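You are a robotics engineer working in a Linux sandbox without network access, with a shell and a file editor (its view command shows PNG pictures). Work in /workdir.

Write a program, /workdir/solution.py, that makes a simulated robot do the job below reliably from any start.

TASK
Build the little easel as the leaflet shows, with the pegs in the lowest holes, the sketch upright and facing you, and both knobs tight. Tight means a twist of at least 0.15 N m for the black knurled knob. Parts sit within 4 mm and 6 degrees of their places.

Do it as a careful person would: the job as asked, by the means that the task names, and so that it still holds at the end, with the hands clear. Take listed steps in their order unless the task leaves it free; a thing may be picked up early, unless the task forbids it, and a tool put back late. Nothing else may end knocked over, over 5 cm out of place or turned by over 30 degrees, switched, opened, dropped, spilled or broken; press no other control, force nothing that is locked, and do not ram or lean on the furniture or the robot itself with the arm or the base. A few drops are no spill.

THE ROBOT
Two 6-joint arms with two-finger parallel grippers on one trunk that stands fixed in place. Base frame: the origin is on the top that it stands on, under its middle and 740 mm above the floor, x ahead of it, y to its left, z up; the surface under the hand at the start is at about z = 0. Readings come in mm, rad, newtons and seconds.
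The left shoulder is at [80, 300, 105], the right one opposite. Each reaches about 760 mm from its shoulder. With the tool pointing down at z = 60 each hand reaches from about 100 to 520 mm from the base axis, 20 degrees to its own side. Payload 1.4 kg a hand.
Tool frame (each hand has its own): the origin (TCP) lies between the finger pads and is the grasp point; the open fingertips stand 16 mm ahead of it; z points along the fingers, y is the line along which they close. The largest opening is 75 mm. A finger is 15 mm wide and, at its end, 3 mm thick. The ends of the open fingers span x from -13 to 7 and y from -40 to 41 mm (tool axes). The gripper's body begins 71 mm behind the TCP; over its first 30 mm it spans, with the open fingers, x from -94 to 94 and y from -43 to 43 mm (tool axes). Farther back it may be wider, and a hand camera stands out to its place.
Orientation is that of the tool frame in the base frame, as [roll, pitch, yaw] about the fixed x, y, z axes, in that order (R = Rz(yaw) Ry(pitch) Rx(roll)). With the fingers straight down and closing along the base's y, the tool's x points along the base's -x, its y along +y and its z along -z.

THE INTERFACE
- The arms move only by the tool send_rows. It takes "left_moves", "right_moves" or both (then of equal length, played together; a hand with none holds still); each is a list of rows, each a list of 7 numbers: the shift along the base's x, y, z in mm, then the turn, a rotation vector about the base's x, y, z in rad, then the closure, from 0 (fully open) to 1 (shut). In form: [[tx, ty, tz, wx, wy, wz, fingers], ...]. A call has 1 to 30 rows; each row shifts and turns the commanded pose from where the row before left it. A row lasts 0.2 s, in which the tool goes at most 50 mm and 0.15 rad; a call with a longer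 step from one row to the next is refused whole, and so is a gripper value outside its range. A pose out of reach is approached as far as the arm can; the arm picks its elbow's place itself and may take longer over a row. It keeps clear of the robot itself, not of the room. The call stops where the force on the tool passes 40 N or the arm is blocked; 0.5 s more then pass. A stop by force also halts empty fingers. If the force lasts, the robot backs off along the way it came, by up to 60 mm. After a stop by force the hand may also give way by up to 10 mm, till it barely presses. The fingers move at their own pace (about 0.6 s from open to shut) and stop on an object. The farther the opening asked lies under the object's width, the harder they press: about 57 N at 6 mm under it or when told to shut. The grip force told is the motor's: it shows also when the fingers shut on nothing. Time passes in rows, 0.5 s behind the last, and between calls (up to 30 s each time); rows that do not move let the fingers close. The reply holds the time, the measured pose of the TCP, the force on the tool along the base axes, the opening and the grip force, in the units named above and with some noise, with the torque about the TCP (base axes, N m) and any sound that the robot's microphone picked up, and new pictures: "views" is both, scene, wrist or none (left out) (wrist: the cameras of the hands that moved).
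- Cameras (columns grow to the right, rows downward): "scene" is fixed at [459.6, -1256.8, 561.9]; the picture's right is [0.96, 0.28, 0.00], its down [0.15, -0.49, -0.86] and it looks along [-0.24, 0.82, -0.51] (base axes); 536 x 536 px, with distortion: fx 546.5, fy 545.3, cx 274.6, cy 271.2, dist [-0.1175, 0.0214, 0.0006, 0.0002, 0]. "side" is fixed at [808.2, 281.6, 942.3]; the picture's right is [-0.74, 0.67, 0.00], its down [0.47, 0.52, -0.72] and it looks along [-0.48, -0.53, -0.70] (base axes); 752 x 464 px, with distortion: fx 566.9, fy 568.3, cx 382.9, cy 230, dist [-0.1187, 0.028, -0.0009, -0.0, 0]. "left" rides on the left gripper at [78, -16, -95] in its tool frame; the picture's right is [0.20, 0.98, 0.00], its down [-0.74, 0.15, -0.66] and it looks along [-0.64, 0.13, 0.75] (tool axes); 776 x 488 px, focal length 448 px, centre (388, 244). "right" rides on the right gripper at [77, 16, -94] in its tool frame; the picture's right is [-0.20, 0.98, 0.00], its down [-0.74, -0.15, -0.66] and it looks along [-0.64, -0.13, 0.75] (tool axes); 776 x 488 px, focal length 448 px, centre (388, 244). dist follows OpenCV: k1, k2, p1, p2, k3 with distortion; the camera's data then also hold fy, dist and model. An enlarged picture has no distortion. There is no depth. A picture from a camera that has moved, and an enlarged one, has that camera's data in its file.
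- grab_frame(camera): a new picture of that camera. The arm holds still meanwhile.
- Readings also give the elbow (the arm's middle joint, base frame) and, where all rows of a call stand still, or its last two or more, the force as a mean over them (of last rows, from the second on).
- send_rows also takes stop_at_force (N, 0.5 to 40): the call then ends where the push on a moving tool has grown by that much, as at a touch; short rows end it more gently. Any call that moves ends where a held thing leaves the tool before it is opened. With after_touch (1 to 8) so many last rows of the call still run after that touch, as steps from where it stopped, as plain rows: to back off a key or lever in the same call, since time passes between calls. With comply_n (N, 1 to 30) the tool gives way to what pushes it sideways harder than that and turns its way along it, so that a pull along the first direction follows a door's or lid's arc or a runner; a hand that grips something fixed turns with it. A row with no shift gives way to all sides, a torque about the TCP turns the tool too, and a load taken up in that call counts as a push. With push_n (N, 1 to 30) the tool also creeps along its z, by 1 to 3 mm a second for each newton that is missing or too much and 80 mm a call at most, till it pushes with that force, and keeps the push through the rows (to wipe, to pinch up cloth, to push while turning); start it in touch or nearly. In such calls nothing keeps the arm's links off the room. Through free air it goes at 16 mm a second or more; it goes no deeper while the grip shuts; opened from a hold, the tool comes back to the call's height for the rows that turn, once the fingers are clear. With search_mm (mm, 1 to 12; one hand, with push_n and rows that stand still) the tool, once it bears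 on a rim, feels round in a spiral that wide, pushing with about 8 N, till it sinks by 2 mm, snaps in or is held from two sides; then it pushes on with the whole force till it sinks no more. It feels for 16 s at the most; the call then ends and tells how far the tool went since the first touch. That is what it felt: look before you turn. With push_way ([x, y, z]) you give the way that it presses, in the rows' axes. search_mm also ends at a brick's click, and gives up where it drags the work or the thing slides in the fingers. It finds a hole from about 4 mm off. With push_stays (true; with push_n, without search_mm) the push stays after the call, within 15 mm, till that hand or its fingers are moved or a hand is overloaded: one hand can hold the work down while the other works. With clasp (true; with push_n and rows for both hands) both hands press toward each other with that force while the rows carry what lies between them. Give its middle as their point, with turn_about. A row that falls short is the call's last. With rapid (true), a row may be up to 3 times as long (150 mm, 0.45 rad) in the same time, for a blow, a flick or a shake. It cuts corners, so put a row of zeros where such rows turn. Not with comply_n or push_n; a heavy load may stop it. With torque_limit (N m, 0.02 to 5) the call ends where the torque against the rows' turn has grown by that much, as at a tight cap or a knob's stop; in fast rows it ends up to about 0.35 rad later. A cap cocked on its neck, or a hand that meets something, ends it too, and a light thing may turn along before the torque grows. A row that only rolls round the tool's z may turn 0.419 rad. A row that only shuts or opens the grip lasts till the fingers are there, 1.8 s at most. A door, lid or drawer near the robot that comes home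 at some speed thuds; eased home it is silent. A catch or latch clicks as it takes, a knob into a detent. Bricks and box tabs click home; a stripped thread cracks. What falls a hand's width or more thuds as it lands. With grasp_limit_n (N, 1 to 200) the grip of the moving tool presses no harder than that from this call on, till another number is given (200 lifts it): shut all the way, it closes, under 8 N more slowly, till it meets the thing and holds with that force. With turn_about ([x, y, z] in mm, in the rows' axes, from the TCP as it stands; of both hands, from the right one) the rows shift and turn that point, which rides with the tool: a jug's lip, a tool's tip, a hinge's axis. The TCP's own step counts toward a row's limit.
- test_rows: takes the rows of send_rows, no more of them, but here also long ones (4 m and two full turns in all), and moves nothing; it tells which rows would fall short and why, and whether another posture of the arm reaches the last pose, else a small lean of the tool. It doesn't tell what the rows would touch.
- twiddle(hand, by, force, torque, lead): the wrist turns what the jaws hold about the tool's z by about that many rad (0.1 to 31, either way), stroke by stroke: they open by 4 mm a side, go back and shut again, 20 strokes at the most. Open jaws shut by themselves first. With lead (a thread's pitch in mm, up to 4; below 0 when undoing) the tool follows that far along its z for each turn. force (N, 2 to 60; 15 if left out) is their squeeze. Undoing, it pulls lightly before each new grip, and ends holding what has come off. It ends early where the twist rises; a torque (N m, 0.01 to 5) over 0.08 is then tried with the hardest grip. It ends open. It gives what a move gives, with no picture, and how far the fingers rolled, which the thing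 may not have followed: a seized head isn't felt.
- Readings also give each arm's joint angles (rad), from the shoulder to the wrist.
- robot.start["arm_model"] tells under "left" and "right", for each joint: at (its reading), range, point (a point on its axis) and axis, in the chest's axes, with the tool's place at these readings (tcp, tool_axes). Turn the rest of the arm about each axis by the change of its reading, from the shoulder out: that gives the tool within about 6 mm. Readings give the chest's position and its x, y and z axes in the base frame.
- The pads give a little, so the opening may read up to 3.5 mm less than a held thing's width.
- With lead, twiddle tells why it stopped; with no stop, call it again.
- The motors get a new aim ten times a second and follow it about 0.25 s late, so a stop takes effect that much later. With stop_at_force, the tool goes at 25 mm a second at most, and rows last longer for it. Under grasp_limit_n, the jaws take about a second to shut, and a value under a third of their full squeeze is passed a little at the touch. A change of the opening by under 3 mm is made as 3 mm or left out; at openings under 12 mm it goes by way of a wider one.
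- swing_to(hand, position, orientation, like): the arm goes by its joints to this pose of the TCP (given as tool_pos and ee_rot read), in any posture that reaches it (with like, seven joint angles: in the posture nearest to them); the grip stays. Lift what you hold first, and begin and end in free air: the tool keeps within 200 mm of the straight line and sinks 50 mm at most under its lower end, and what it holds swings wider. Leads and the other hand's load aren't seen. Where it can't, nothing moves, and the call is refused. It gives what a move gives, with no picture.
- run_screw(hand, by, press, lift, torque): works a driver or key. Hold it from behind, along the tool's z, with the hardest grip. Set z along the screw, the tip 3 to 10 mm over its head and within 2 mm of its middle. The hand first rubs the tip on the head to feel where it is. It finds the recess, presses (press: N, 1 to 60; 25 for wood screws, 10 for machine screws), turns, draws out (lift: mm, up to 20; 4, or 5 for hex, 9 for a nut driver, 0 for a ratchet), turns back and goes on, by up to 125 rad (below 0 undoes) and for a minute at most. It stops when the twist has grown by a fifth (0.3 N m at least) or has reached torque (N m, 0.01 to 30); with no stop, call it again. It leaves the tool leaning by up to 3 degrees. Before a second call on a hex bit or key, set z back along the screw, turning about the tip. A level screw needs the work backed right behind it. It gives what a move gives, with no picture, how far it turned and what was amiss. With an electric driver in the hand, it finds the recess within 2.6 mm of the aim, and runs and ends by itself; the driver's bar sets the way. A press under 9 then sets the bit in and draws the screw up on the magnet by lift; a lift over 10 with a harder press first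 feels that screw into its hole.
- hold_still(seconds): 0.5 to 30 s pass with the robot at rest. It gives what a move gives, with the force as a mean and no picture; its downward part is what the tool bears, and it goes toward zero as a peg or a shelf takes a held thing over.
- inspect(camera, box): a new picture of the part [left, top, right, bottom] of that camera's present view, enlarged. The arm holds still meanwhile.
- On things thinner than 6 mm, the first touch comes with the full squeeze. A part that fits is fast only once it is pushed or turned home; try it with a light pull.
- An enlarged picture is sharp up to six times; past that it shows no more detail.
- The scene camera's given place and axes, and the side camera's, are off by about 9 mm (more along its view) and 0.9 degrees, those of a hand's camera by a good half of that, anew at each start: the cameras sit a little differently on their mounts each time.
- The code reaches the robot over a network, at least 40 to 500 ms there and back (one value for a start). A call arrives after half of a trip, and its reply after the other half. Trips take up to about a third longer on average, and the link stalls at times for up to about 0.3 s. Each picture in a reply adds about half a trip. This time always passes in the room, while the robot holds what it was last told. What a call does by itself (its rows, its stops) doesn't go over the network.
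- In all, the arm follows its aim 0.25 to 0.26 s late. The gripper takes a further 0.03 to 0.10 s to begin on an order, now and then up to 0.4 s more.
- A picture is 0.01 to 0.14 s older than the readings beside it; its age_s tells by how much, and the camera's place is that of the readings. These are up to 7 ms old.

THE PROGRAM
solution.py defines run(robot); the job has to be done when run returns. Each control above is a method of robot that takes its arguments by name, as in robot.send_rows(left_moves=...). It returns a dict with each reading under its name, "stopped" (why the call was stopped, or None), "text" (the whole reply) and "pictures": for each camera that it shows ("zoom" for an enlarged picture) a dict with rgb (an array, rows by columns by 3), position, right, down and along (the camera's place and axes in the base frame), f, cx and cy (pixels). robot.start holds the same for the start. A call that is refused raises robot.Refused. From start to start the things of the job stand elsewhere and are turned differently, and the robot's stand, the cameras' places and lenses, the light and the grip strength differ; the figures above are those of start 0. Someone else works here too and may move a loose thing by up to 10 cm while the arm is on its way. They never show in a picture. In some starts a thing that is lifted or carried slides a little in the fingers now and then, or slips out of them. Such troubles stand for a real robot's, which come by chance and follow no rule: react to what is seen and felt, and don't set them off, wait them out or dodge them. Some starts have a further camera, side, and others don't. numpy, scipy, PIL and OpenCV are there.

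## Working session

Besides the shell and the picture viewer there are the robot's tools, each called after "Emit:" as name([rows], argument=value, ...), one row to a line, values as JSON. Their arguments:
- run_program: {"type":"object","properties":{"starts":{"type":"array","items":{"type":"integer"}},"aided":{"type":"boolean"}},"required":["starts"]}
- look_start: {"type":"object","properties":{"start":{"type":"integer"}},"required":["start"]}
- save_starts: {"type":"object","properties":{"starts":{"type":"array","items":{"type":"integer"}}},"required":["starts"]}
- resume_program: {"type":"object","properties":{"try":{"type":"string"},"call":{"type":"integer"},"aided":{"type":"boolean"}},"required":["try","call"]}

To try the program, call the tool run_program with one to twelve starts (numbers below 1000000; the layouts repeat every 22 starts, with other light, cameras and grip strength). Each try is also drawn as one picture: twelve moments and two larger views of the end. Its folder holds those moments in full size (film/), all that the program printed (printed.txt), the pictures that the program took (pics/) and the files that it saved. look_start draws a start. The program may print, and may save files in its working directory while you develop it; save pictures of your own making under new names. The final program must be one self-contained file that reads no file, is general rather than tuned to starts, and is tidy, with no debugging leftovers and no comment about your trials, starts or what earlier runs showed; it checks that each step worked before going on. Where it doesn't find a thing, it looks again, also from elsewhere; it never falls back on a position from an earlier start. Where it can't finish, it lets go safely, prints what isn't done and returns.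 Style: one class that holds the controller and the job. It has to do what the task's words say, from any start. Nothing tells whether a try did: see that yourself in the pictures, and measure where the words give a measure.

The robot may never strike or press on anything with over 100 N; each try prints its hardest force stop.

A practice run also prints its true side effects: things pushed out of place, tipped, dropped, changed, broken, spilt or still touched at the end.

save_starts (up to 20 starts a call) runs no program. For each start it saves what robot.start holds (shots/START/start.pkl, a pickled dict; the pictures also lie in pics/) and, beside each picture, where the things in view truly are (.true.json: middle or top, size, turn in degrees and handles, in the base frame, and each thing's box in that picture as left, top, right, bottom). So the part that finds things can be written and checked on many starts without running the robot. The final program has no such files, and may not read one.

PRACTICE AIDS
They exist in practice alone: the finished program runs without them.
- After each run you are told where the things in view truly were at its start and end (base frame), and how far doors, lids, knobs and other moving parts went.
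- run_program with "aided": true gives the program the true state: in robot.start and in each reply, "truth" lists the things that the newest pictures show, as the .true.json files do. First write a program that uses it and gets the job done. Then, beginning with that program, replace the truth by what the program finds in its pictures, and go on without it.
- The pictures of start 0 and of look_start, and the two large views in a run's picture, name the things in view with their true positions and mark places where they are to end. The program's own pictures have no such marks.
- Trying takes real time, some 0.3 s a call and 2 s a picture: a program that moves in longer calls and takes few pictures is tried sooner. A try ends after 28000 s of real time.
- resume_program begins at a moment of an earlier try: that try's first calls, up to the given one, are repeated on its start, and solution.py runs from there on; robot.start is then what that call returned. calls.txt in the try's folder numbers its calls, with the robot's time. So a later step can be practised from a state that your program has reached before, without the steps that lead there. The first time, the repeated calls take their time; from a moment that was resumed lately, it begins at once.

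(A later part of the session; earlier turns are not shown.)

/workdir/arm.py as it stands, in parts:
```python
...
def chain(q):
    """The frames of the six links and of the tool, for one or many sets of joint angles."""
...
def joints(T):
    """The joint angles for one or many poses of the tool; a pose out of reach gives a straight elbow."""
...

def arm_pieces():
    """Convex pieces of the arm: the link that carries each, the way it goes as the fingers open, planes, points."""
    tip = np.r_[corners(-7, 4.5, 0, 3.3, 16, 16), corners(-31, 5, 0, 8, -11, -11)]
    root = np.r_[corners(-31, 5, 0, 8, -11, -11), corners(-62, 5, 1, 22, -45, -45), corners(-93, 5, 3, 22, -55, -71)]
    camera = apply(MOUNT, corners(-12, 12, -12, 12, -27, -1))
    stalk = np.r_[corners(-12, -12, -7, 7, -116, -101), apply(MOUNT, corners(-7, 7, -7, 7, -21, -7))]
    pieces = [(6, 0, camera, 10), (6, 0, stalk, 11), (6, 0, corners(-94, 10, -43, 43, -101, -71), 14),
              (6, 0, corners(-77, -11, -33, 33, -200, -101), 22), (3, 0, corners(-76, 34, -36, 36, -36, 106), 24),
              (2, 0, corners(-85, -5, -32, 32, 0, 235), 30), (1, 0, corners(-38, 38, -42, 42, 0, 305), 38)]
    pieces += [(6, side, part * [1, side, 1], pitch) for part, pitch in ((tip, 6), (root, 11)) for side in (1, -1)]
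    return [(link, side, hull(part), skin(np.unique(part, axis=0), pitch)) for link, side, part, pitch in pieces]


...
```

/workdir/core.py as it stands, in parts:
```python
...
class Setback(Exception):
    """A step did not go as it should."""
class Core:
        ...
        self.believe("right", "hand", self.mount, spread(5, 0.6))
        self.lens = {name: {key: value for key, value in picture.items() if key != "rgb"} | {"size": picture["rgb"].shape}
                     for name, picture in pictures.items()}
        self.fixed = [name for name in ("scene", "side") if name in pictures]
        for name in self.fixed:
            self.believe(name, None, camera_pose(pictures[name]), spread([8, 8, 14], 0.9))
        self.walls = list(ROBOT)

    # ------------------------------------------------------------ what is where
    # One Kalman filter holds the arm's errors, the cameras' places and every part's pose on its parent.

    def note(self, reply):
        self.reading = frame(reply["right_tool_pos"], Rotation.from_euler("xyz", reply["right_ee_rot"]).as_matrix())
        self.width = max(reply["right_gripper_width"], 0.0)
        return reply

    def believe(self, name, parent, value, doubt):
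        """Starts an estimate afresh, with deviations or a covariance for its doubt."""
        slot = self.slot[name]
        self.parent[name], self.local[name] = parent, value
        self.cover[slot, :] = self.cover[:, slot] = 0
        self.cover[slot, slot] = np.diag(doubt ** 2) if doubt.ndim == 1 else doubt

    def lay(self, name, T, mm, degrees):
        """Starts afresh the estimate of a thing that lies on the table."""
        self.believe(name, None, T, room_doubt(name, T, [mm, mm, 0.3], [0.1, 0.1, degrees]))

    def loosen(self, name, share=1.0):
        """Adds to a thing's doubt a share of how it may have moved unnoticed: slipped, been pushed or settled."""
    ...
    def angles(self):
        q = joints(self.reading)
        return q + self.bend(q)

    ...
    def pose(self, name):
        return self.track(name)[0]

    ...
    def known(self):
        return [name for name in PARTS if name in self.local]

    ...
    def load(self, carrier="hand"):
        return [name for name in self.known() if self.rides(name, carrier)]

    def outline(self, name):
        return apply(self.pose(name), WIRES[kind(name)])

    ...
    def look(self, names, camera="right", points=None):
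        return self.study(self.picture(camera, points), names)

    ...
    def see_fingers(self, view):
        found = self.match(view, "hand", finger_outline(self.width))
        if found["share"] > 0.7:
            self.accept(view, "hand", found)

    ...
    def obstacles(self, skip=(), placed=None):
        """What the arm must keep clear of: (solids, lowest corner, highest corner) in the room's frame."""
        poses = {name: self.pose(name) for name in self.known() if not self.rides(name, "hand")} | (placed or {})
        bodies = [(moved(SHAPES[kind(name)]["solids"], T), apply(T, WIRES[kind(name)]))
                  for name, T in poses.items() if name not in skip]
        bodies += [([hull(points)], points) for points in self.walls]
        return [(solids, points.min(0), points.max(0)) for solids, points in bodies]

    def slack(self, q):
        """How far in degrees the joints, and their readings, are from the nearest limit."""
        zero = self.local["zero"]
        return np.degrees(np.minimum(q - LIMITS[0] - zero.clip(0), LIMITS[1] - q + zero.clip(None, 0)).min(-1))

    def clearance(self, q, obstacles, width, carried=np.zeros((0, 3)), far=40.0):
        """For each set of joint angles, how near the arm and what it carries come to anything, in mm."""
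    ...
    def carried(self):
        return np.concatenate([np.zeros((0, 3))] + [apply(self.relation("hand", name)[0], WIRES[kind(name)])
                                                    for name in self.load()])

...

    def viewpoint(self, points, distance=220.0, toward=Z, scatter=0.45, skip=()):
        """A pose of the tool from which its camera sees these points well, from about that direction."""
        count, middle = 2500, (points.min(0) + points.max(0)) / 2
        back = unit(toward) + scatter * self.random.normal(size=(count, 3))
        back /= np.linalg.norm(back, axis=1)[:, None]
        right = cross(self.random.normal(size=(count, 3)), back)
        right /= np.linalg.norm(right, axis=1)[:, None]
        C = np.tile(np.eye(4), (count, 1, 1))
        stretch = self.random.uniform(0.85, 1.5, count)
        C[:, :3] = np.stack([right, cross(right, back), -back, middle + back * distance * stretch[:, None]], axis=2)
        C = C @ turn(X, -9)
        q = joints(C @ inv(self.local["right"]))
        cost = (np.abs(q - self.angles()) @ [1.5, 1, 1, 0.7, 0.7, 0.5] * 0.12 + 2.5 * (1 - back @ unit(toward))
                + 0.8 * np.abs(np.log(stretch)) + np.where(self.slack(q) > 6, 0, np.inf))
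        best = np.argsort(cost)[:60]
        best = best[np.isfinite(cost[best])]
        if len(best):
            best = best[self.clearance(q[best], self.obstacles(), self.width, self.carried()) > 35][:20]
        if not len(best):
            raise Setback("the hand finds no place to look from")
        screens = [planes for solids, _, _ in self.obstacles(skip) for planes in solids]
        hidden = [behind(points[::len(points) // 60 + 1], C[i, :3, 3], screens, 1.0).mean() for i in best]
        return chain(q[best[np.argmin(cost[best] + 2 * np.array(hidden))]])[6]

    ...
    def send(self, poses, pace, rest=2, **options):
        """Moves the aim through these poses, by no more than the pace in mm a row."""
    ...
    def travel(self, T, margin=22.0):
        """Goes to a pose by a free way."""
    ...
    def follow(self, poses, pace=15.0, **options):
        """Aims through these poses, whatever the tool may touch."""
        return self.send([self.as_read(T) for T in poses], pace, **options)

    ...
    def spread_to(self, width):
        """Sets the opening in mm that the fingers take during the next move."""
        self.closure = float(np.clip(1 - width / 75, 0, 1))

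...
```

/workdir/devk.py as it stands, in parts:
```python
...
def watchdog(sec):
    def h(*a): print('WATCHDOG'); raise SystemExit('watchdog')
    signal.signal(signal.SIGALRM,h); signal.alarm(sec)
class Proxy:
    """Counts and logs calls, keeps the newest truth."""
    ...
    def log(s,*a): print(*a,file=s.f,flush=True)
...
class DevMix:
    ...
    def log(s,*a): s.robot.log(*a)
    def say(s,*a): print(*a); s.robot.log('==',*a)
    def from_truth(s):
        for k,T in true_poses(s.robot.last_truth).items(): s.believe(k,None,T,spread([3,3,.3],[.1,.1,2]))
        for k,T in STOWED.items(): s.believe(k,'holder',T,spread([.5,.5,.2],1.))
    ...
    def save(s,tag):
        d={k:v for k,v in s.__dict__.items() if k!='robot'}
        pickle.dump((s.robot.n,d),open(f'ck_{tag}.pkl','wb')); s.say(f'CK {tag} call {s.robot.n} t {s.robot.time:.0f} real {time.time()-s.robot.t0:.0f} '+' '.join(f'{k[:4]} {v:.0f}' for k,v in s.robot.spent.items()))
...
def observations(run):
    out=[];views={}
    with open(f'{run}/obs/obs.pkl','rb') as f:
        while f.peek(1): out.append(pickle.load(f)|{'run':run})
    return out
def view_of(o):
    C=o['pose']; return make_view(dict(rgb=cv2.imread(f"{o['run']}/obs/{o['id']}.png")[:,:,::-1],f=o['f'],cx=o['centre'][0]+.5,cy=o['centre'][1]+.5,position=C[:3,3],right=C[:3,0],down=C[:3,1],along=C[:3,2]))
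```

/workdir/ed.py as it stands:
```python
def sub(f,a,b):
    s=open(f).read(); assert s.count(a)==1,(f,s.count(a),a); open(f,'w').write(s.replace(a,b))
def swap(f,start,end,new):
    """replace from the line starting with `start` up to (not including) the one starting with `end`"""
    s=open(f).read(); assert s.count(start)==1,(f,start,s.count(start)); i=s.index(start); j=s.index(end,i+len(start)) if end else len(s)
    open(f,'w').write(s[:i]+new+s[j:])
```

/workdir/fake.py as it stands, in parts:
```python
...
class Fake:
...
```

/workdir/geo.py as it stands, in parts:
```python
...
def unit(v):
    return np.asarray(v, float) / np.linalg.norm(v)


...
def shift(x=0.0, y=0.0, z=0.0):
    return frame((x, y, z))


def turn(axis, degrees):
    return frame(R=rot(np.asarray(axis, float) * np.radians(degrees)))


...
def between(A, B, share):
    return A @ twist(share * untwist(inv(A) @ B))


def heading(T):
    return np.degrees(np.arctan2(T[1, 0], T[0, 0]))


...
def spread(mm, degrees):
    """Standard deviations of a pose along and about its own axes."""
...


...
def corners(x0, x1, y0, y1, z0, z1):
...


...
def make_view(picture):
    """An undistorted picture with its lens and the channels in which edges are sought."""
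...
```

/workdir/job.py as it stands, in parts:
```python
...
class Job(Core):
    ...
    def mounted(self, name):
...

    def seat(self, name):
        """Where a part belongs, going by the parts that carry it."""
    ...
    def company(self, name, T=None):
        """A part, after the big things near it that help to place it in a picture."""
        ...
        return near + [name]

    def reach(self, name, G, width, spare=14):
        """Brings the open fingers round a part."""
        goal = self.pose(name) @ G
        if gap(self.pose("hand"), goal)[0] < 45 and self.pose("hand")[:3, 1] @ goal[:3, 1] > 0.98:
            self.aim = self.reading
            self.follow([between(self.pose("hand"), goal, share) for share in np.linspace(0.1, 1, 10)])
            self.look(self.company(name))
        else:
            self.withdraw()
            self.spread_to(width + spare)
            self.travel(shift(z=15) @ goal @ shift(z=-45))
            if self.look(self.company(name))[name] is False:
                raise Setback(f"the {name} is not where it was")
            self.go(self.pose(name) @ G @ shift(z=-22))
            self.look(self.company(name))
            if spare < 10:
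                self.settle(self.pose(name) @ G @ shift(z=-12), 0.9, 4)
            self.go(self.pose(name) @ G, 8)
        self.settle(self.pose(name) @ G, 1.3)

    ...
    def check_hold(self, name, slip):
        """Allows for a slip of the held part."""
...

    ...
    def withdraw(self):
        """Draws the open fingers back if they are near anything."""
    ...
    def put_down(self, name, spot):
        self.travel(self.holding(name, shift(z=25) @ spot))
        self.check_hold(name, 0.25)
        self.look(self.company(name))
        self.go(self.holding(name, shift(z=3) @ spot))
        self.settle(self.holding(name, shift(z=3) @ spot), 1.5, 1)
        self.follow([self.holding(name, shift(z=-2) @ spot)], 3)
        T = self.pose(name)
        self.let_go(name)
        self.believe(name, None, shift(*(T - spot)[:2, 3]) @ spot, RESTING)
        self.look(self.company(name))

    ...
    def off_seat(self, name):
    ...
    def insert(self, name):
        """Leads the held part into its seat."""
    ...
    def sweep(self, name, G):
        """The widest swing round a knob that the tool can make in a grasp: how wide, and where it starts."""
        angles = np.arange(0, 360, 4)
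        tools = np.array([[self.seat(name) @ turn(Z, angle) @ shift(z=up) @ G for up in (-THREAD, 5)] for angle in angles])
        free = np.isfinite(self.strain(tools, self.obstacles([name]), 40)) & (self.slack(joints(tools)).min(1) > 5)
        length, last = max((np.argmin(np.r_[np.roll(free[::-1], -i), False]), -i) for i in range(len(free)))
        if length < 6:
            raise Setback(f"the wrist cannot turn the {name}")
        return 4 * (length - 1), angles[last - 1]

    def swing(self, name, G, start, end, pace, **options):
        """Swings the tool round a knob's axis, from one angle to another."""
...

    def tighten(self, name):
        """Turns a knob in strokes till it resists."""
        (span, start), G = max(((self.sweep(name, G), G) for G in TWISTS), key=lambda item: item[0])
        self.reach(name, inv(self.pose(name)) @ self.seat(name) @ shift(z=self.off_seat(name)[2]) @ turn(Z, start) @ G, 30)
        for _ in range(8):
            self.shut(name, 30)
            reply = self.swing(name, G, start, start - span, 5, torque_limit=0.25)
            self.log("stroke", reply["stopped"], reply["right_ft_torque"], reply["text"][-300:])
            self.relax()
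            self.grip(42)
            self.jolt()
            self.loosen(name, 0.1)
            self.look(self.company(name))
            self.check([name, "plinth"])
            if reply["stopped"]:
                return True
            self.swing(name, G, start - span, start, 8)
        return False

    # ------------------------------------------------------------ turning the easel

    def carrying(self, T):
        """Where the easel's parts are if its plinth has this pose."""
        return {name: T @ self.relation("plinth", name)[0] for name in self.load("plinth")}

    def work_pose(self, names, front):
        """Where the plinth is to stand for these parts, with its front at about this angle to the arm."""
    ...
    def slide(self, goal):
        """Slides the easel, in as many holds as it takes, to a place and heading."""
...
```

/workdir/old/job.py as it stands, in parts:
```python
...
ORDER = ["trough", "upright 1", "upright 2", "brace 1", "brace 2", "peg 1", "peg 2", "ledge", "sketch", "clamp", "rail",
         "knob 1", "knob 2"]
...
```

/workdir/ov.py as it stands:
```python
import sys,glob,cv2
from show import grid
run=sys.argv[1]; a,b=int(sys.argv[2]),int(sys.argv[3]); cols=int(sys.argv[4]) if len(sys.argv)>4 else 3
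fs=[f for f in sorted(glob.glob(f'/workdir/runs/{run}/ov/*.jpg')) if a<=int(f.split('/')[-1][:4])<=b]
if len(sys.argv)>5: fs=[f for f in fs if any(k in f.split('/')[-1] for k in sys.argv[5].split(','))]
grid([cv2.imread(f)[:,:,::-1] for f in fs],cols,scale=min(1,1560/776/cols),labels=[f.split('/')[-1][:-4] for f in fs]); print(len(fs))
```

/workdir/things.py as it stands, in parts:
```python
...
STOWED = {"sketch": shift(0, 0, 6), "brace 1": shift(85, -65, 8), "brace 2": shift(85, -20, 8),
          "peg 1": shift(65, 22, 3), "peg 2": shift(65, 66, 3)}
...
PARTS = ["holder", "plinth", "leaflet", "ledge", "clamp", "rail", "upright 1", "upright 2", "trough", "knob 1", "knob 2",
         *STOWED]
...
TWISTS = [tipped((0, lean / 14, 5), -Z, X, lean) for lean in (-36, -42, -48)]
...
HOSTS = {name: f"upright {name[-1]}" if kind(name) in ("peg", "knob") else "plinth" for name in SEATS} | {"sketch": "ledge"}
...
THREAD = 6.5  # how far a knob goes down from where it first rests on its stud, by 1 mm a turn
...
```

```bash
cd /workdir; python3 ov.py 022_start0 690 723 3; grep -n -E 'hover|led in|^#(69|70|71)[0-9] t' runs/022_start0/log.txt | cut -c1-170 | tail -32
```

```text
14
509:hover knob 1 [ 0.07 -0.69  0.03]
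518:led in knob 1 [-0.31 -0.19  1.63  0.35  0.13  0.13]
544:hover knob 1 [-0.33  0.07  0.15]
553:led in knob 1 [ 0.08 -1.77  3.76  0.44  1.28  1.12]
579:hover knob 1 [-0.36  0.7   0.53]
589:led in knob 1 [-1.63 -2.66  3.28 -1.13 -0.82 -0.01]
614:hover knob 1 [-0.05 -0.38 -0.58]
615:#691 t1124 r 10r [-1.9  0.9 -7.9] [0.  0.8 0.1] c1.00  -> [ 344.5 -247.7  254.4] F [-1.2  0.1  5.1] T [ 0.01  0.03 -0.03] w 28.1 g 56.8 
623:led in knob 1 [ 1.28 -0.72  2.63 -0.09  1.11  0.61]
624:#693 t1126 r 1r [1.5 2.7 3.5] [ 1.5 -0.5  0.4] c1.00  -> [ 345.2 -247.8  254.5] F [-4.4  1.9 -0.2] T [ 0.   -0.03 -0.09] w 28.1 g 57.0 
625:#694 t1127 r 4r [0.8 1.6 5.9] [-1.1 -0.1 -0.7] c1.00  -> [ 347.1 -245.4  260.2] F [-3.9 -0.7 -4.5] T [ 0.04 -0.09  0.07] w 28.1 g 57.3 
626:#695 t1128 r 3r [-2.1 -0.1 -0.5] [-0.8  0.3 -1. ] c1.00  -> [ 344.  -245.3  259.1] F [ 4.  -2.6  3.7] T [ 0.05 -0.01  0.05] w 28.1 g 56.7 
627:#696 t1129 r 3r [ 0.7 -0.3  0.6] [ 0.1 -0.3  0. ] c1.00  -> [ 344.6 -245.2  260.4] F [-2.   0.1 -4.4] T [ 0.04 -0.02  0.06] w 28.1 g 56.5 
649:hover knob 1 [-1.56  0.39  0.51]
650:#700 t1133 r 3r [-0.5 -1.2 -0.5] [ 0.  -0.2  0.4] c1.00  -> [ 344.4 -247.5  259.5] F [4.1 1.3 3.9] T [-0.01  0.01 -0.06] w 28.1 g 56.9 
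651:#701 t1134 r 3r [-1.  -0.1  0.3] [ 0.2 -0.3  0.6] c1.00  -> [ 343.9 -248.3  259.6] F [4.1 1.1 3.3] T [-0.03 -0.02 -0.07] w 28.1 g 56.6 
659:hover knob 1 [ 0.19 -0.1  -0.35]
660:#703 t1137 r 10r [-2.6 -1.9 -8.3] [0.1 0.4 0. ] c1.00  -> [ 341.9 -246.6  254.8] F [ 2.  -0.1  6.7] T [ 0.01  0.08 -0.06] w 28.1 g 57.0 
668:led in knob 1 [-0.61 -2.14  2.48  0.39  0.81  0.5 ]
669:#705 t1139 r 1r [0.3 3.4 3.5] [ 1.1 -0.9  0.7] c1.00  -> [ 341.5 -246.1  255.3] F [0.  1.3 0.8] T [-0.02  0.03 -0.05] w 28.1 g 57.3 
670:#706 t1140 r 4r [ 2.1 -0.6  5.8] [-0.8  0.4 -0.5] c1.00  -> [ 342.9 -245.5  261. ] F [-2.8 -0.2 -4. ] T [ 0.07 -0.04  0.06] w 28.1 g 57.4 
671:#707 t1141 r 3r [-3.2 -5.2 -1.2] [-0.4  0.5 -1. ] c1.00  -> [ 340.3 -250.5  259.9] F [-2.2  0.4 -1.8] T [ 0.04 -0.07  0.07] w 28.1 g 56.8 
693:hover knob 1 [-2.31  0.08  0.33]
694:#711 t1145 r 3r [-0.4 -1.7 -0.3] [-0.2 -0.2 -0. ] c1.00  -> [ 340.  -251.8  259.6] F [3.3 0.3 3.9] T [ 0.04 -0.07  0.04] w 28.1 g 56.9 
695:#712 t1146 r 3r [-0.4 -1.1  0.1] [ 0.1 -0.2  0.1] c1.00  -> [ 339.  -253.2  260. ] F [3.4 0.8 2.9] T [ 0.07 -0.03  0.01] w 28.1 g 56.9 
704:hover knob 1 [-1.62  0.24 -0.09]
705:#714 t1148 r 3r [-0.4 -1.2 -0. ] [-0.2 -0.1  0.3] c1.00  -> [ 339.4 -254.6  259.3] F [3.2 1.4 3.8] T [ 0.05 -0.01 -0.02] w 28.1 g 57.3 
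706:#715 t1149 r 3r [-1.2 -0.6  0.7] [ 0.  -0.1  0.3] c1.00  -> [ 338.6 -255.4  259.9] F [ 3.4 -0.3  4. ] T [ 0.   -0.06 -0.05] w 28.1 g 56.9 
714:hover knob 1 [ 0.9   0.34 -0.12]
715:#717 t1153 r 11r [ 0.5  1.8 -8.3] [-0.1  0.6  0.1] c1.00  -> [ 336.  -254.3  251.8] F [1.1 0.  0.4] T [-0.01  0.07 -0.06] w 28.1 g 57.1 
723:led in knob 1 [ 3.71 -6.28 -1.75 -0.96 -0.14  0.17]
725:#719 t1157 r 15r [ 0.4 21.9  6.5] [  3.7  -4.3 -91.8] c1.00  -> [ 341.9 -228.8  259.1] F [-1.6 -3.7 -3.9] T [ 0.07 -0.03  0.1 ] w 28.1 g 57.3 
```

View /workdir/m.png

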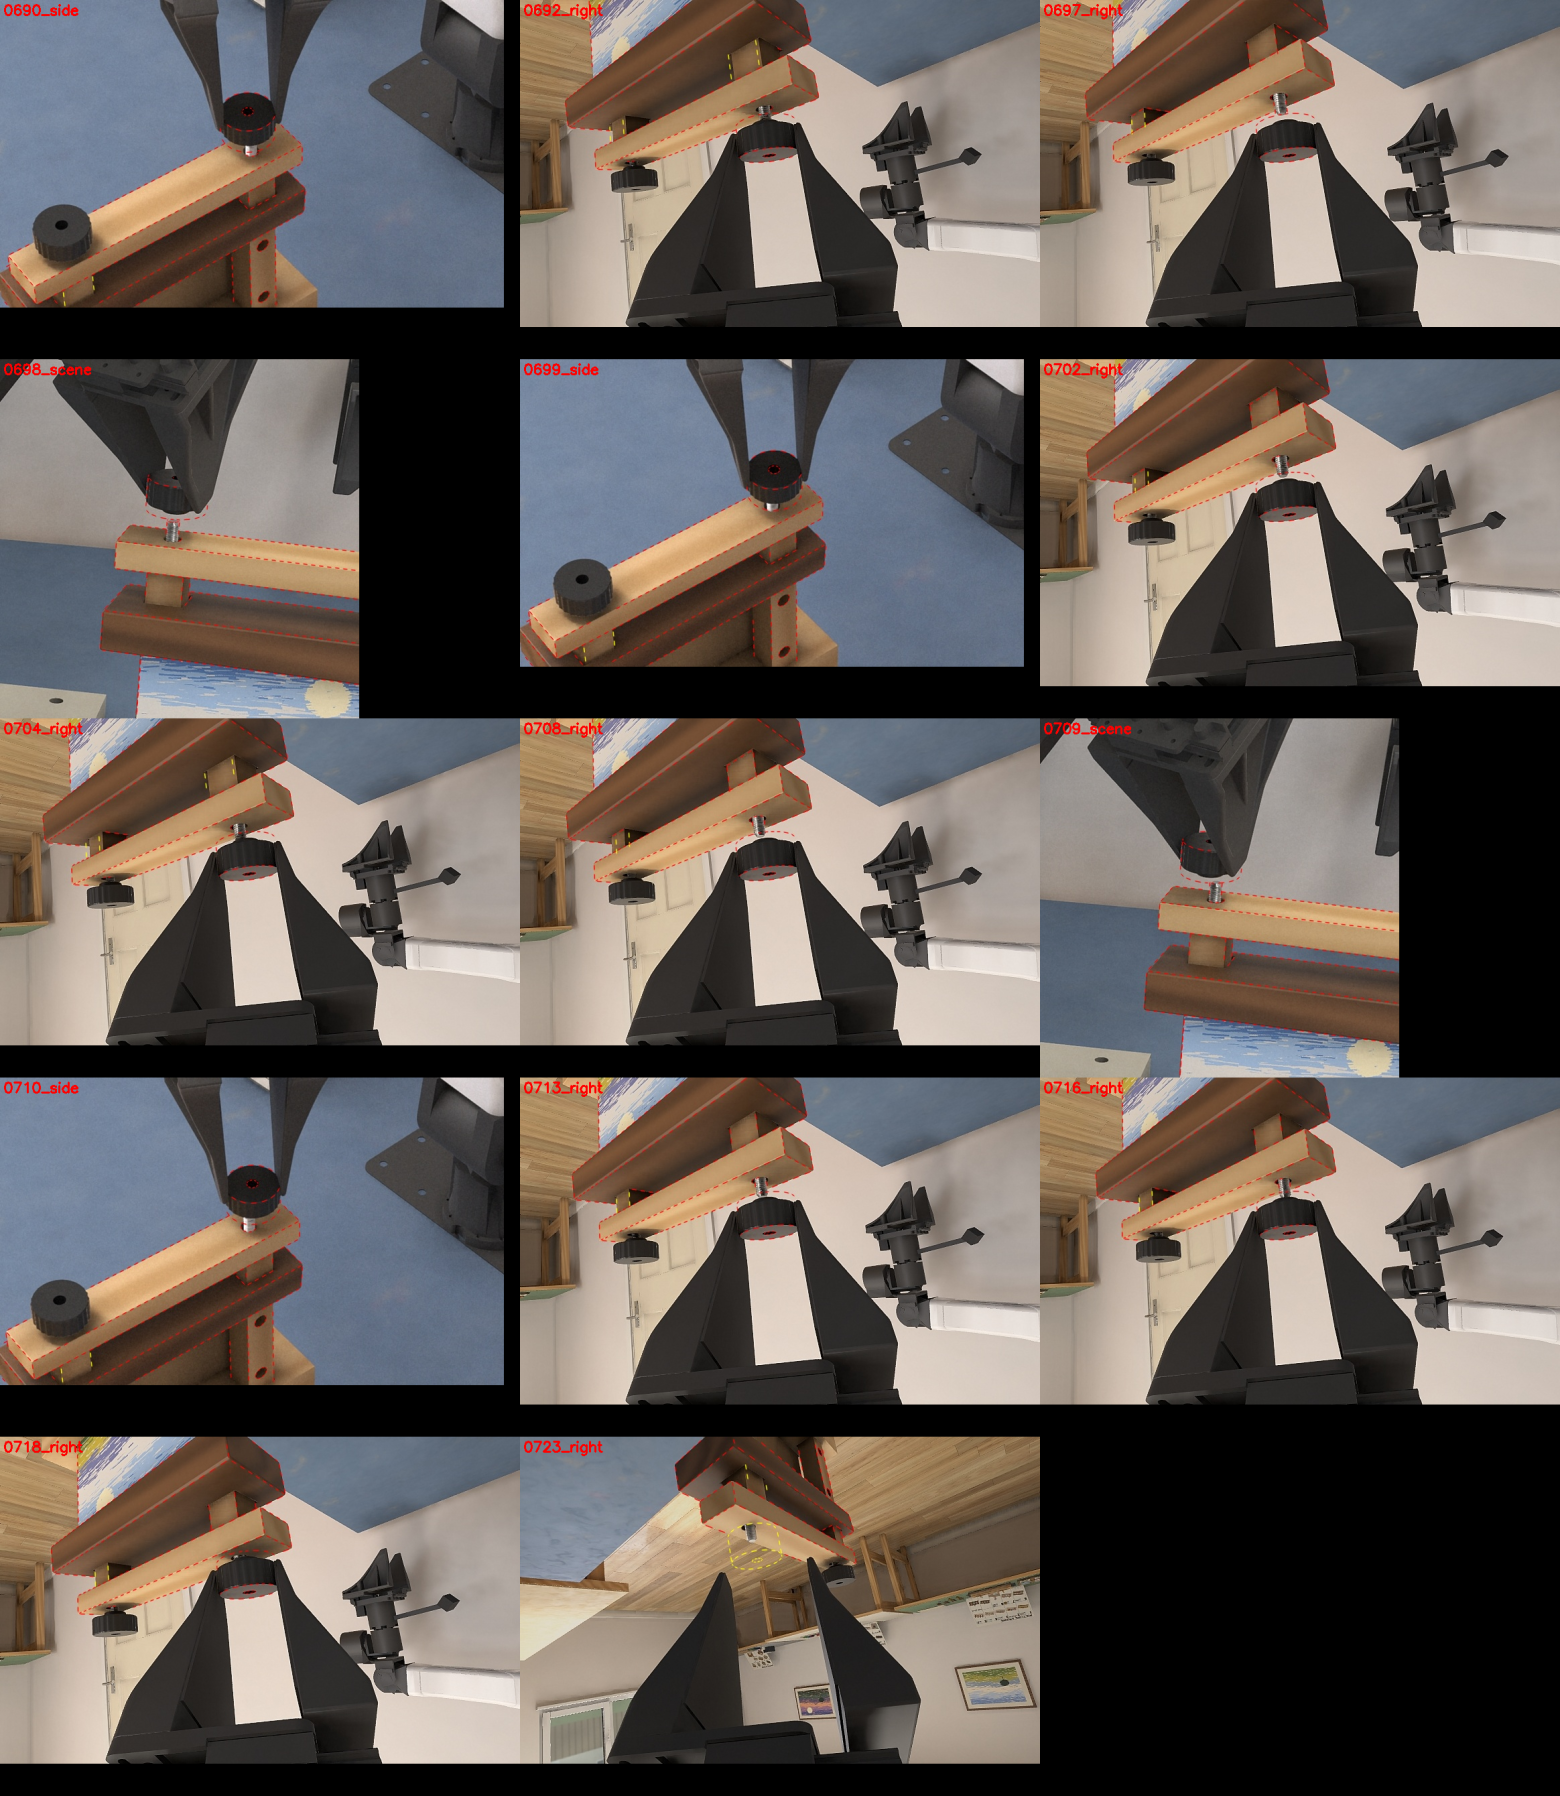

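```bash
cd /workdir; cat > t_k.py <<'E'
from devk import *
import collections
O=collections.defaultdict(dict)
for o in observations('runs/022_start0'): O[o['id']][o['name']]=o
led=[]
L=open('runs/022_start0/log.txt').read().split('\n'); n=0
for l in L:
    if l.startswith('#'): n=int(l[1:].split()[0])
    if l.startswith('led in'): led.append(n)
for i,d in O.items():
    ks=[k for k in d if k.startswith('knob') and d[k]['parent']=='hand']
    if 'rail' in d and ks and i.endswith('right') and d['rail']['found']['pieces']>20:
        o=d[ks[0]]; v=view_of(o); f=fit(v,SHAPES['knob'],o['found']['pose'],spread(1.5,1.5),o['screens'])
        R=d['rail']['found']['pose']; p=(inv(R)@f['pose'])[:3,3]; p[1]-=60*np.sign(p[1])
        print(i,ks[0],'LED' if int(i[:4]) in led else '   ',p.round(1),round(f['share'],2),'ray',unit(inv(R)[:3,3]-(inv(R)@f['pose'])[:3,3]).round(1))
E
python3 t_k.py
```

```text
0548_right knob 2     [-0.6 -4.  48.2] 0.95 ray [ 0.7 -0.7  0.3]
0554_right knob 2     [10.2 -4.5 22.6] 0.92 ray [ 0.7 -0.7  0.4]
0559_right knob 2     [ 3.6 -2.3 25.7] 0.95 ray [ 0.7 -0.7  0.3]
0562_right knob 2 LED [ 1.4 -0.7 20.4] 0.97 ray [ 0.7 -0.7  0.3]
0565_right knob 2     [ 1.1 -1.2 20.5] 0.95 ray [ 0.7 -0.7  0.3]
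0656_right knob 1     [-0.6 -0.3 44.1] 0.97 ray [ 0.8 -0.6  0.3]
0662_right knob 1     [-0.5  0.  25.5] 1.0 ray [ 0.8 -0.5  0.3]
0666_right knob 1 LED [ 0.3 -0.8 20.6] 1.0 ray [ 0.8 -0.5  0.3]
0671_right knob 1     [ 3.  -2.6 26. ] 1.0 ray [ 0.8 -0.5  0.3]
0675_right knob 1 LED [ 2.1 -3.3 22.8] 0.97 ray [ 0.8 -0.5  0.3]
0679_right knob 1     [ 0.  -2.7 27. ] 0.97 ray [ 0.8 -0.5  0.3]
0684_right knob 1 LED [-0.6 -3.5 23.3] 0.97 ray [ 0.8 -0.5  0.3]
0688_right knob 1     [ 3.2 -0.1 26.5] 1.0 ray [ 0.8 -0.5  0.3]
0692_right knob 1 LED [ 2.6 -0.9 23. ] 1.0 ray [ 0.8 -0.5  0.3]
0697_right knob 1     [-2.  -0.1 28.2] 1.0 ray [ 0.8 -0.5  0.3]
0702_right knob 1     [-0.7 -0.5 26.9] 1.0 ray [ 0.8 -0.5  0.3]
0704_right knob 1 LED [ 0.2 -2.8 23.2] 0.97 ray [ 0.8 -0.5  0.3]
0708_right knob 1     [ 1.5 -3.7 28. ] 1.0 ray [ 0.8 -0.5  0.3]
0713_right knob 1     [ 2.6 -3.5 27.3] 0.97 ray [ 0.8 -0.6  0.3]
0716_right knob 1     [ 5.2 -3.5 27.4] 0.94 ray [ 0.8 -0.5  0.3]
0718_right knob 1 LED [ 5.  -7.  19.2] 0.94 ray [ 0.8 -0.5  0.3]
```

```bash
cd /workdir; cat > e2.py <<'E'
from ed import sub, swap
sub('core.py','''        self.lost = {name for name in PARTS if name not in STOWED}
''','''        self.lost = {name: None for name in PARTS if name not in STOWED}
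''')
sub('devk.py','s.lost.discard(k)','s.lost.pop(k)')
sub('job.py','                self.lost.remove(name)','                del self.lost[name]')
sub('job.py','''        self.spot = self.origin = None
''','''        self.current = self.spot = self.origin = None
''')
swap('job.py','    def confirm','    # ------','''    def regard(self, name):
        """Looks at a part with every camera; gives the shares of its edges that they show."""
        names = self.company(name)
        looks = [self.look(names)] + [self.look(names, camera, self.outline(name)) for camera in self.fixed]
        return [shares[name] for shares in looks if name in shares]

    def confirm(self, name):
        """Looks at a part from up to three sides. It is lost if they show that it is not there."""
        shares = []
        for _ in range(3):
            self.loosen(name, 0.5)
            toward = Z + np.r_[self.random.normal(size=2), 0] * (1 if self.parent[name] else 0.3)
            self.withdraw()
            self.travel(self.viewpoint(self.outline(name), toward, [name]), 35)
            shares += self.regard(name)
            if max(shares, default=0) > 0.75:
                return
        if max(shares, default=1) < SEEN:
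            self.lose(name)

    def lose(self, name):
        self.lost[name] = self.outline(name).mean(0)
        raise Setback(f"the {name} is not where it was")

    def miss(self, looks):
        """Gives up for lost a loose thing that these looks clearly do not show."""
        for name in PARTS:
            best = max((shares[name] for shares in looks if name in shares), default=1)
            if best < 0.4 and self.parent[name] is None and name not in ("holder", "leaflet") and not self.retrying:
                self.lose(name)

    def locate(self):
        """Seeks what is lost round where it was, and then all over the table."""
        for name, attempt in product(PARTS, range(3)):
            if self.lost.get(name) is not None:
                area = corners(-130, 130, -130, 130, 0, 20) + self.lost[name] * [1, 1, 0]
                self.behold(area, Z + np.r_[self.random.normal(size=2), 0] * attempt / 3)
        for more in (0, 16, -12):
            self.survey(more)
        self.lost.pop("leaflet", None)
        if self.lost:
            raise Failure(f"nowhere to be seen: {', '.join(self.lost)}")

''')
sub('job.py','self.viewpoint(points, 150 + 0.6 * np.ptp(points, axis=0).max(), toward, skip=skip)','self.viewpoint(points, toward, skip)')
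sub('core.py','def viewpoint(self, points, distance=220.0, toward=Z, scatter=0.45, skip=()):','def viewpoint(self, points, toward, skip):')
sub('core.py','''        back = unit(toward) + scatter * self''','''        distance = 150 + 0.6 * np.ptp(points, axis=0).max()
        back = unit(toward) + 0.45 * self''')
swap('job.py','    def expect(','    def reach','''    def expect(self, name, names, needed=SEEN):
        """Looks at things, among them a part that has to be where it is thought to be."""
        shares = self.look(names)
        if shares.get(name, 1) < needed:
            if self.parent[name] is None:
                self.lose(name)
            raise Setback(f"the {name} does not show as it should")
        self.miss([shares])

''')
sub('job.py','''        if gap(self.pose("hand"), goal)[0] < 45 and self.pose("hand")[:3, 1] @ goal[:3, 1] > 0.98 and self.width > width + 3:
            self.aim = self.reading
            self.follow([between(self.pose("hand"), goal, share) for share in np.linspace(0.1, 1, 10)])
''','''        mm, degrees = gap(self.pose("hand"), goal)
        if mm < 45 and self.pose("hand")[:3, 1] @ goal[:3, 1] > 0.98 and self.width > width + 3:
            self.aim = self.reading
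            self.follow([between(self.pose("hand"), goal, share) for share in np.linspace(0, 1, int(max(mm, degrees) / 5) + 2)[1:]])
''')
sub('job.py','''        self.check_hold(name, 0.25)
        self.look(self.company(name))
''','''        self.check_hold(name, 0.25)
        self.miss([self.look(self.known())])
''')
sub('job.py','np.linalg.norm(off[3:]) < 6','np.hypot(*off[3:5]) < 6')
sub('job.py','self.spot = self.free_spot(name)','self.spot = self.origin')
swap('job.py','''        looks = [self.look(self.company(name), camera, None if''','    def mount_part','''        if max(self.regard(name), default=0) < 0.75:
            self.confirm(name)

''')
sub('job.py','''        self.look(self.company(name))
        self.look(self.company(name), self.fixed[-1], self.outline(name)) if self.fixed else None
''','''        self.regard(name)
''')
swap('job.py','''        tools = np.array([[self.seat(name) @ turn(Z, angle)''','''        length, last =''','''        q = joints(np.array([[self.seat(name) @ turn(Z, angle) @ shift(z=up) @ G for up in (-THREAD, 5)] for angle in angles]))
        free = (self.clearance(q[:, 0], self.obstacles([name]), 42, far=8.0) > 3.5) & (self.slack(q).min(1) > 5)
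''')
swap('job.py','    def tighten','    # -------','''    def tighten(self, name):
        """Turns a knob in strokes till it lies on the rail and has resisted twice running."""
        self.current, resisted = name, 0
        for number in range(48):
            if number == 0 or resisted:
                (span, start), G = max(((self.sweep(name, G), G) for G in TWISTS), key=lambda item: item[0][0] - 15 * item[1][2, 2])
            if number % 4 == 0 or resisted:
                self.reach(name, inv(self.pose(name)) @ self.seat(name) @ shift(z=self.off_seat(name)[2]) @ turn(Z, start) @ G, 30)
            near = self.off_seat(name)[2] + THREAD < 1.3
            for first, last in pairwise(np.linspace(start, start - span, 4 if near else 2)):
                stopped = self.stroke(name, G, first, last, 4 if near else 8)
                if stopped:
                    break
            resisted = resisted + 1 if stopped and first == start else int(stopped)
            self.spread_to(42)
            if stopped:
                self.send([self.reading, self.reading @ shift(z=-35)], 15)
            else:
                self.swing(name, G, start - span, start, 8)
            if resisted > (1 if near else 3):
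                return self.tight.add(name)
        raise Setback(f"the {name} does not get tight")

''')
sub('job.py','''                self.send([self.reading, self.reading @ shift(z=-35)], 15)''','''                self.send([self.aim, self.reading @ shift(z=-35)], 15)''')
sub('job.py','''        if not self.mounted(name):
            if not self.load():''','''        self.current = name
        if not self.mounted(name):
            if not self.load():''')
sub('job.py','''                self.lay(name, shift(*self.pose(name)[:2, 3]), 30, 30)
                self.lost.add(name)
''','''                self.lost[name] = self.outline(name).mean(0)
                self.believe(name, HOSTS[name], inv(self.pose(HOSTS[name])) @ self.seat(name), spread([2, 2, 5], 2))
''')
sub('job.py','''        for name in [name for name in ORDER if not self.mounted(name)][:1]:
            if not self.load():
                self.confirm(name)
''','''        if self.current and not self.load():
            self.confirm(self.current)
''')
sub('job.py','''            self.slide(self.work_pose(names''','''            self.review()
            self.slide(self.work_pose(names''')
sub('job.py','''    def locate(self):''','''    def review(self):
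        """Checks with the fixed cameras that the loose things still lie where they did."""
        points = np.concatenate([self.outline(name) for name in ["plinth"] + ORDER])
        self.miss([self.look(self.known(), camera, points) for camera in self.fixed])

    def locate(self):''')
E
python3 e2.py
cat > drv_survey.py <<'E'
import sys; sys.path.insert(0,'/workdir')
from devk import *
from job import *
class B(DevMix,Job): pass
def run(robot):
    watchdog(900)
    b=B(Proxy(robot))
    b.see_fingers(make_view(robot.start['pictures']['right'])|{'camera':'right'}); b.spread_to(0)
    b.survey(0); b.say('LOST',list(b.lost))
    b.lost.pop('leaflet',None)
    b.locate(); b.save('survey'); b.calibrate(); b.save('cal'); b.say(b.fixed)
E
cat > t_sv.py <<'E'
from fake import *
from job import *
class B(DevMix,Job): pass
os.chdir('/tmp/fk')
for pan,side in SURVEY+[(0,0)]:
    q=np.radians([pan,-10,83,80,-49*side,92*side]) if side else np.radians([0,-20,83,80,0,0]); T=chain(q)[6]; print(pan,side,T[:3,3],(T@MOUNT)[:3,3],(T@MOUNT)[:3,2])
for k in range(22):
    f=Fake(k); b=B(Proxy(f)); b.from_truth(); h=heading(b.pose('holder')); q0=b.angles(); out=[]
    for i,(pan,side) in enumerate(SURVEY):
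        q=np.radians([pan+h*(i>0),-10,83,80,-49*side,92*side]); out.append(b.clearance(np.linspace(q0,q,30),b.obstacles(),75,far=200).min().round()); q0=q
    print(k,round(h),*out)
E
python3 t_sv.py
```

```text
35 1 [184.55 -23.71 360.8 ] [165.57 -62.98 476.95] [ 0.16  0.3  -0.94]
-12 1 [ 347.01 -202.66  360.8 ] [ 305.34 -215.56  476.95] [ 0.33  0.08 -0.94]
15 -1 [ 351.71 -382.19  360.8 ] [ 281.55 -379.72  463.1 ] [ 0.56  0.   -0.83]
-25 -1 [ 230.64 -550.47  360.8 ] [ 178.47 -503.47  463.1 ] [ 0.43 -0.36 -0.83]
-63 -1 [  40.26 -602.42  360.8 ] [  28.09 -533.28  463.1 ] [ 0.12 -0.55 -0.83]
0 0 [ 290.6 -300.   298.9] [ 171.11 -283.9   328.18] [ 0.97 -0.13 -0.22]
0 0 71.0 82.0 82.0 82.0 82.0
1 0 61.0 74.0 74.0 74.0 73.0
2 0 61.0 72.0 73.0 73.0 70.0
3 0 67.0 80.0 80.0 80.0 80.0
4 45 49.0 48.0 41.0 44.0 44.0
5 0 61.0 70.0 74.0 74.0 70.0
6 0 61.0 74.0 75.0 75.0 70.0
7 0 74.0 82.0 84.0 84.0 84.0
8 0 61.0 76.0 82.0 77.0 70.0
9 0 61.0 82.0 82.0 82.0 82.0
10 0 61.0 82.0 82.0 82.0 75.0
11 0 61.0 70.0 74.0 74.0 74.0
12 0 66.0 82.0 82.0 82.0 82.0
13 0 68.0 82.0 82.0 82.0 82.0
14 0 61.0 82.0 82.0 82.0 73.0
15 0 80.0 84.0 84.0 84.0 84.0
16 0 61.0 70.0 74.0 74.0 70.0
17 0 61.0 82.0 82.0 82.0 82.0
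18 0 65.0 82.0 82.0 82.0 82.0
19 0 61.0 74.0 82.0 79.0 70.0
20 0 61.0 70.0 74.0 74.0 73.0
21 0 61.0 70.0 74.0 74.0 70.0
```

```bash
cd /workdir; python3 - <<'E'
from ed import sub
sub('job.py','''        self.travel(chain(np.radians([heading(self.pose("holder")), -20, 83, 80, 0, 0]))[6], 35)
''','''        self.travel(overlooking(*SURVEY[0]), 35)
''')
sub('job.py','''                q = np.radians([pan + more + heading(self.pose("holder")), -10, 83, 80, -49 * side, 92 * side])
                if self.clearance(q, self.obstacles(), self.width, self.carried())[0] > 20:
                    self.travel(chain(q)[6], 35)
''','''                T = overlooking(pan + more + heading(self.pose("holder")), side)
                if self.clearance(joints(T), self.obstacles(), self.width, self.carried())[0] > 20:
                    self.travel(T, 35)
''')
sub('arm.py','''def arm_pieces():''','''def overlooking(pan, side):
    """A pose from which the hand's camera overlooks the table, by the base's angle and the side that the wrist takes."""
    return chain(np.radians([pan, -10, 83, 80, -49 * side, 92 * side]))[6]


def arm_pieces():''')
sub('arm.py','''# Postures from which the hand's camera overlooks the table: the base's angle, and the side to which the wrist is turned.
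''','')
E
cp drv_survey.py solution.py
```

```text
(no output)
```

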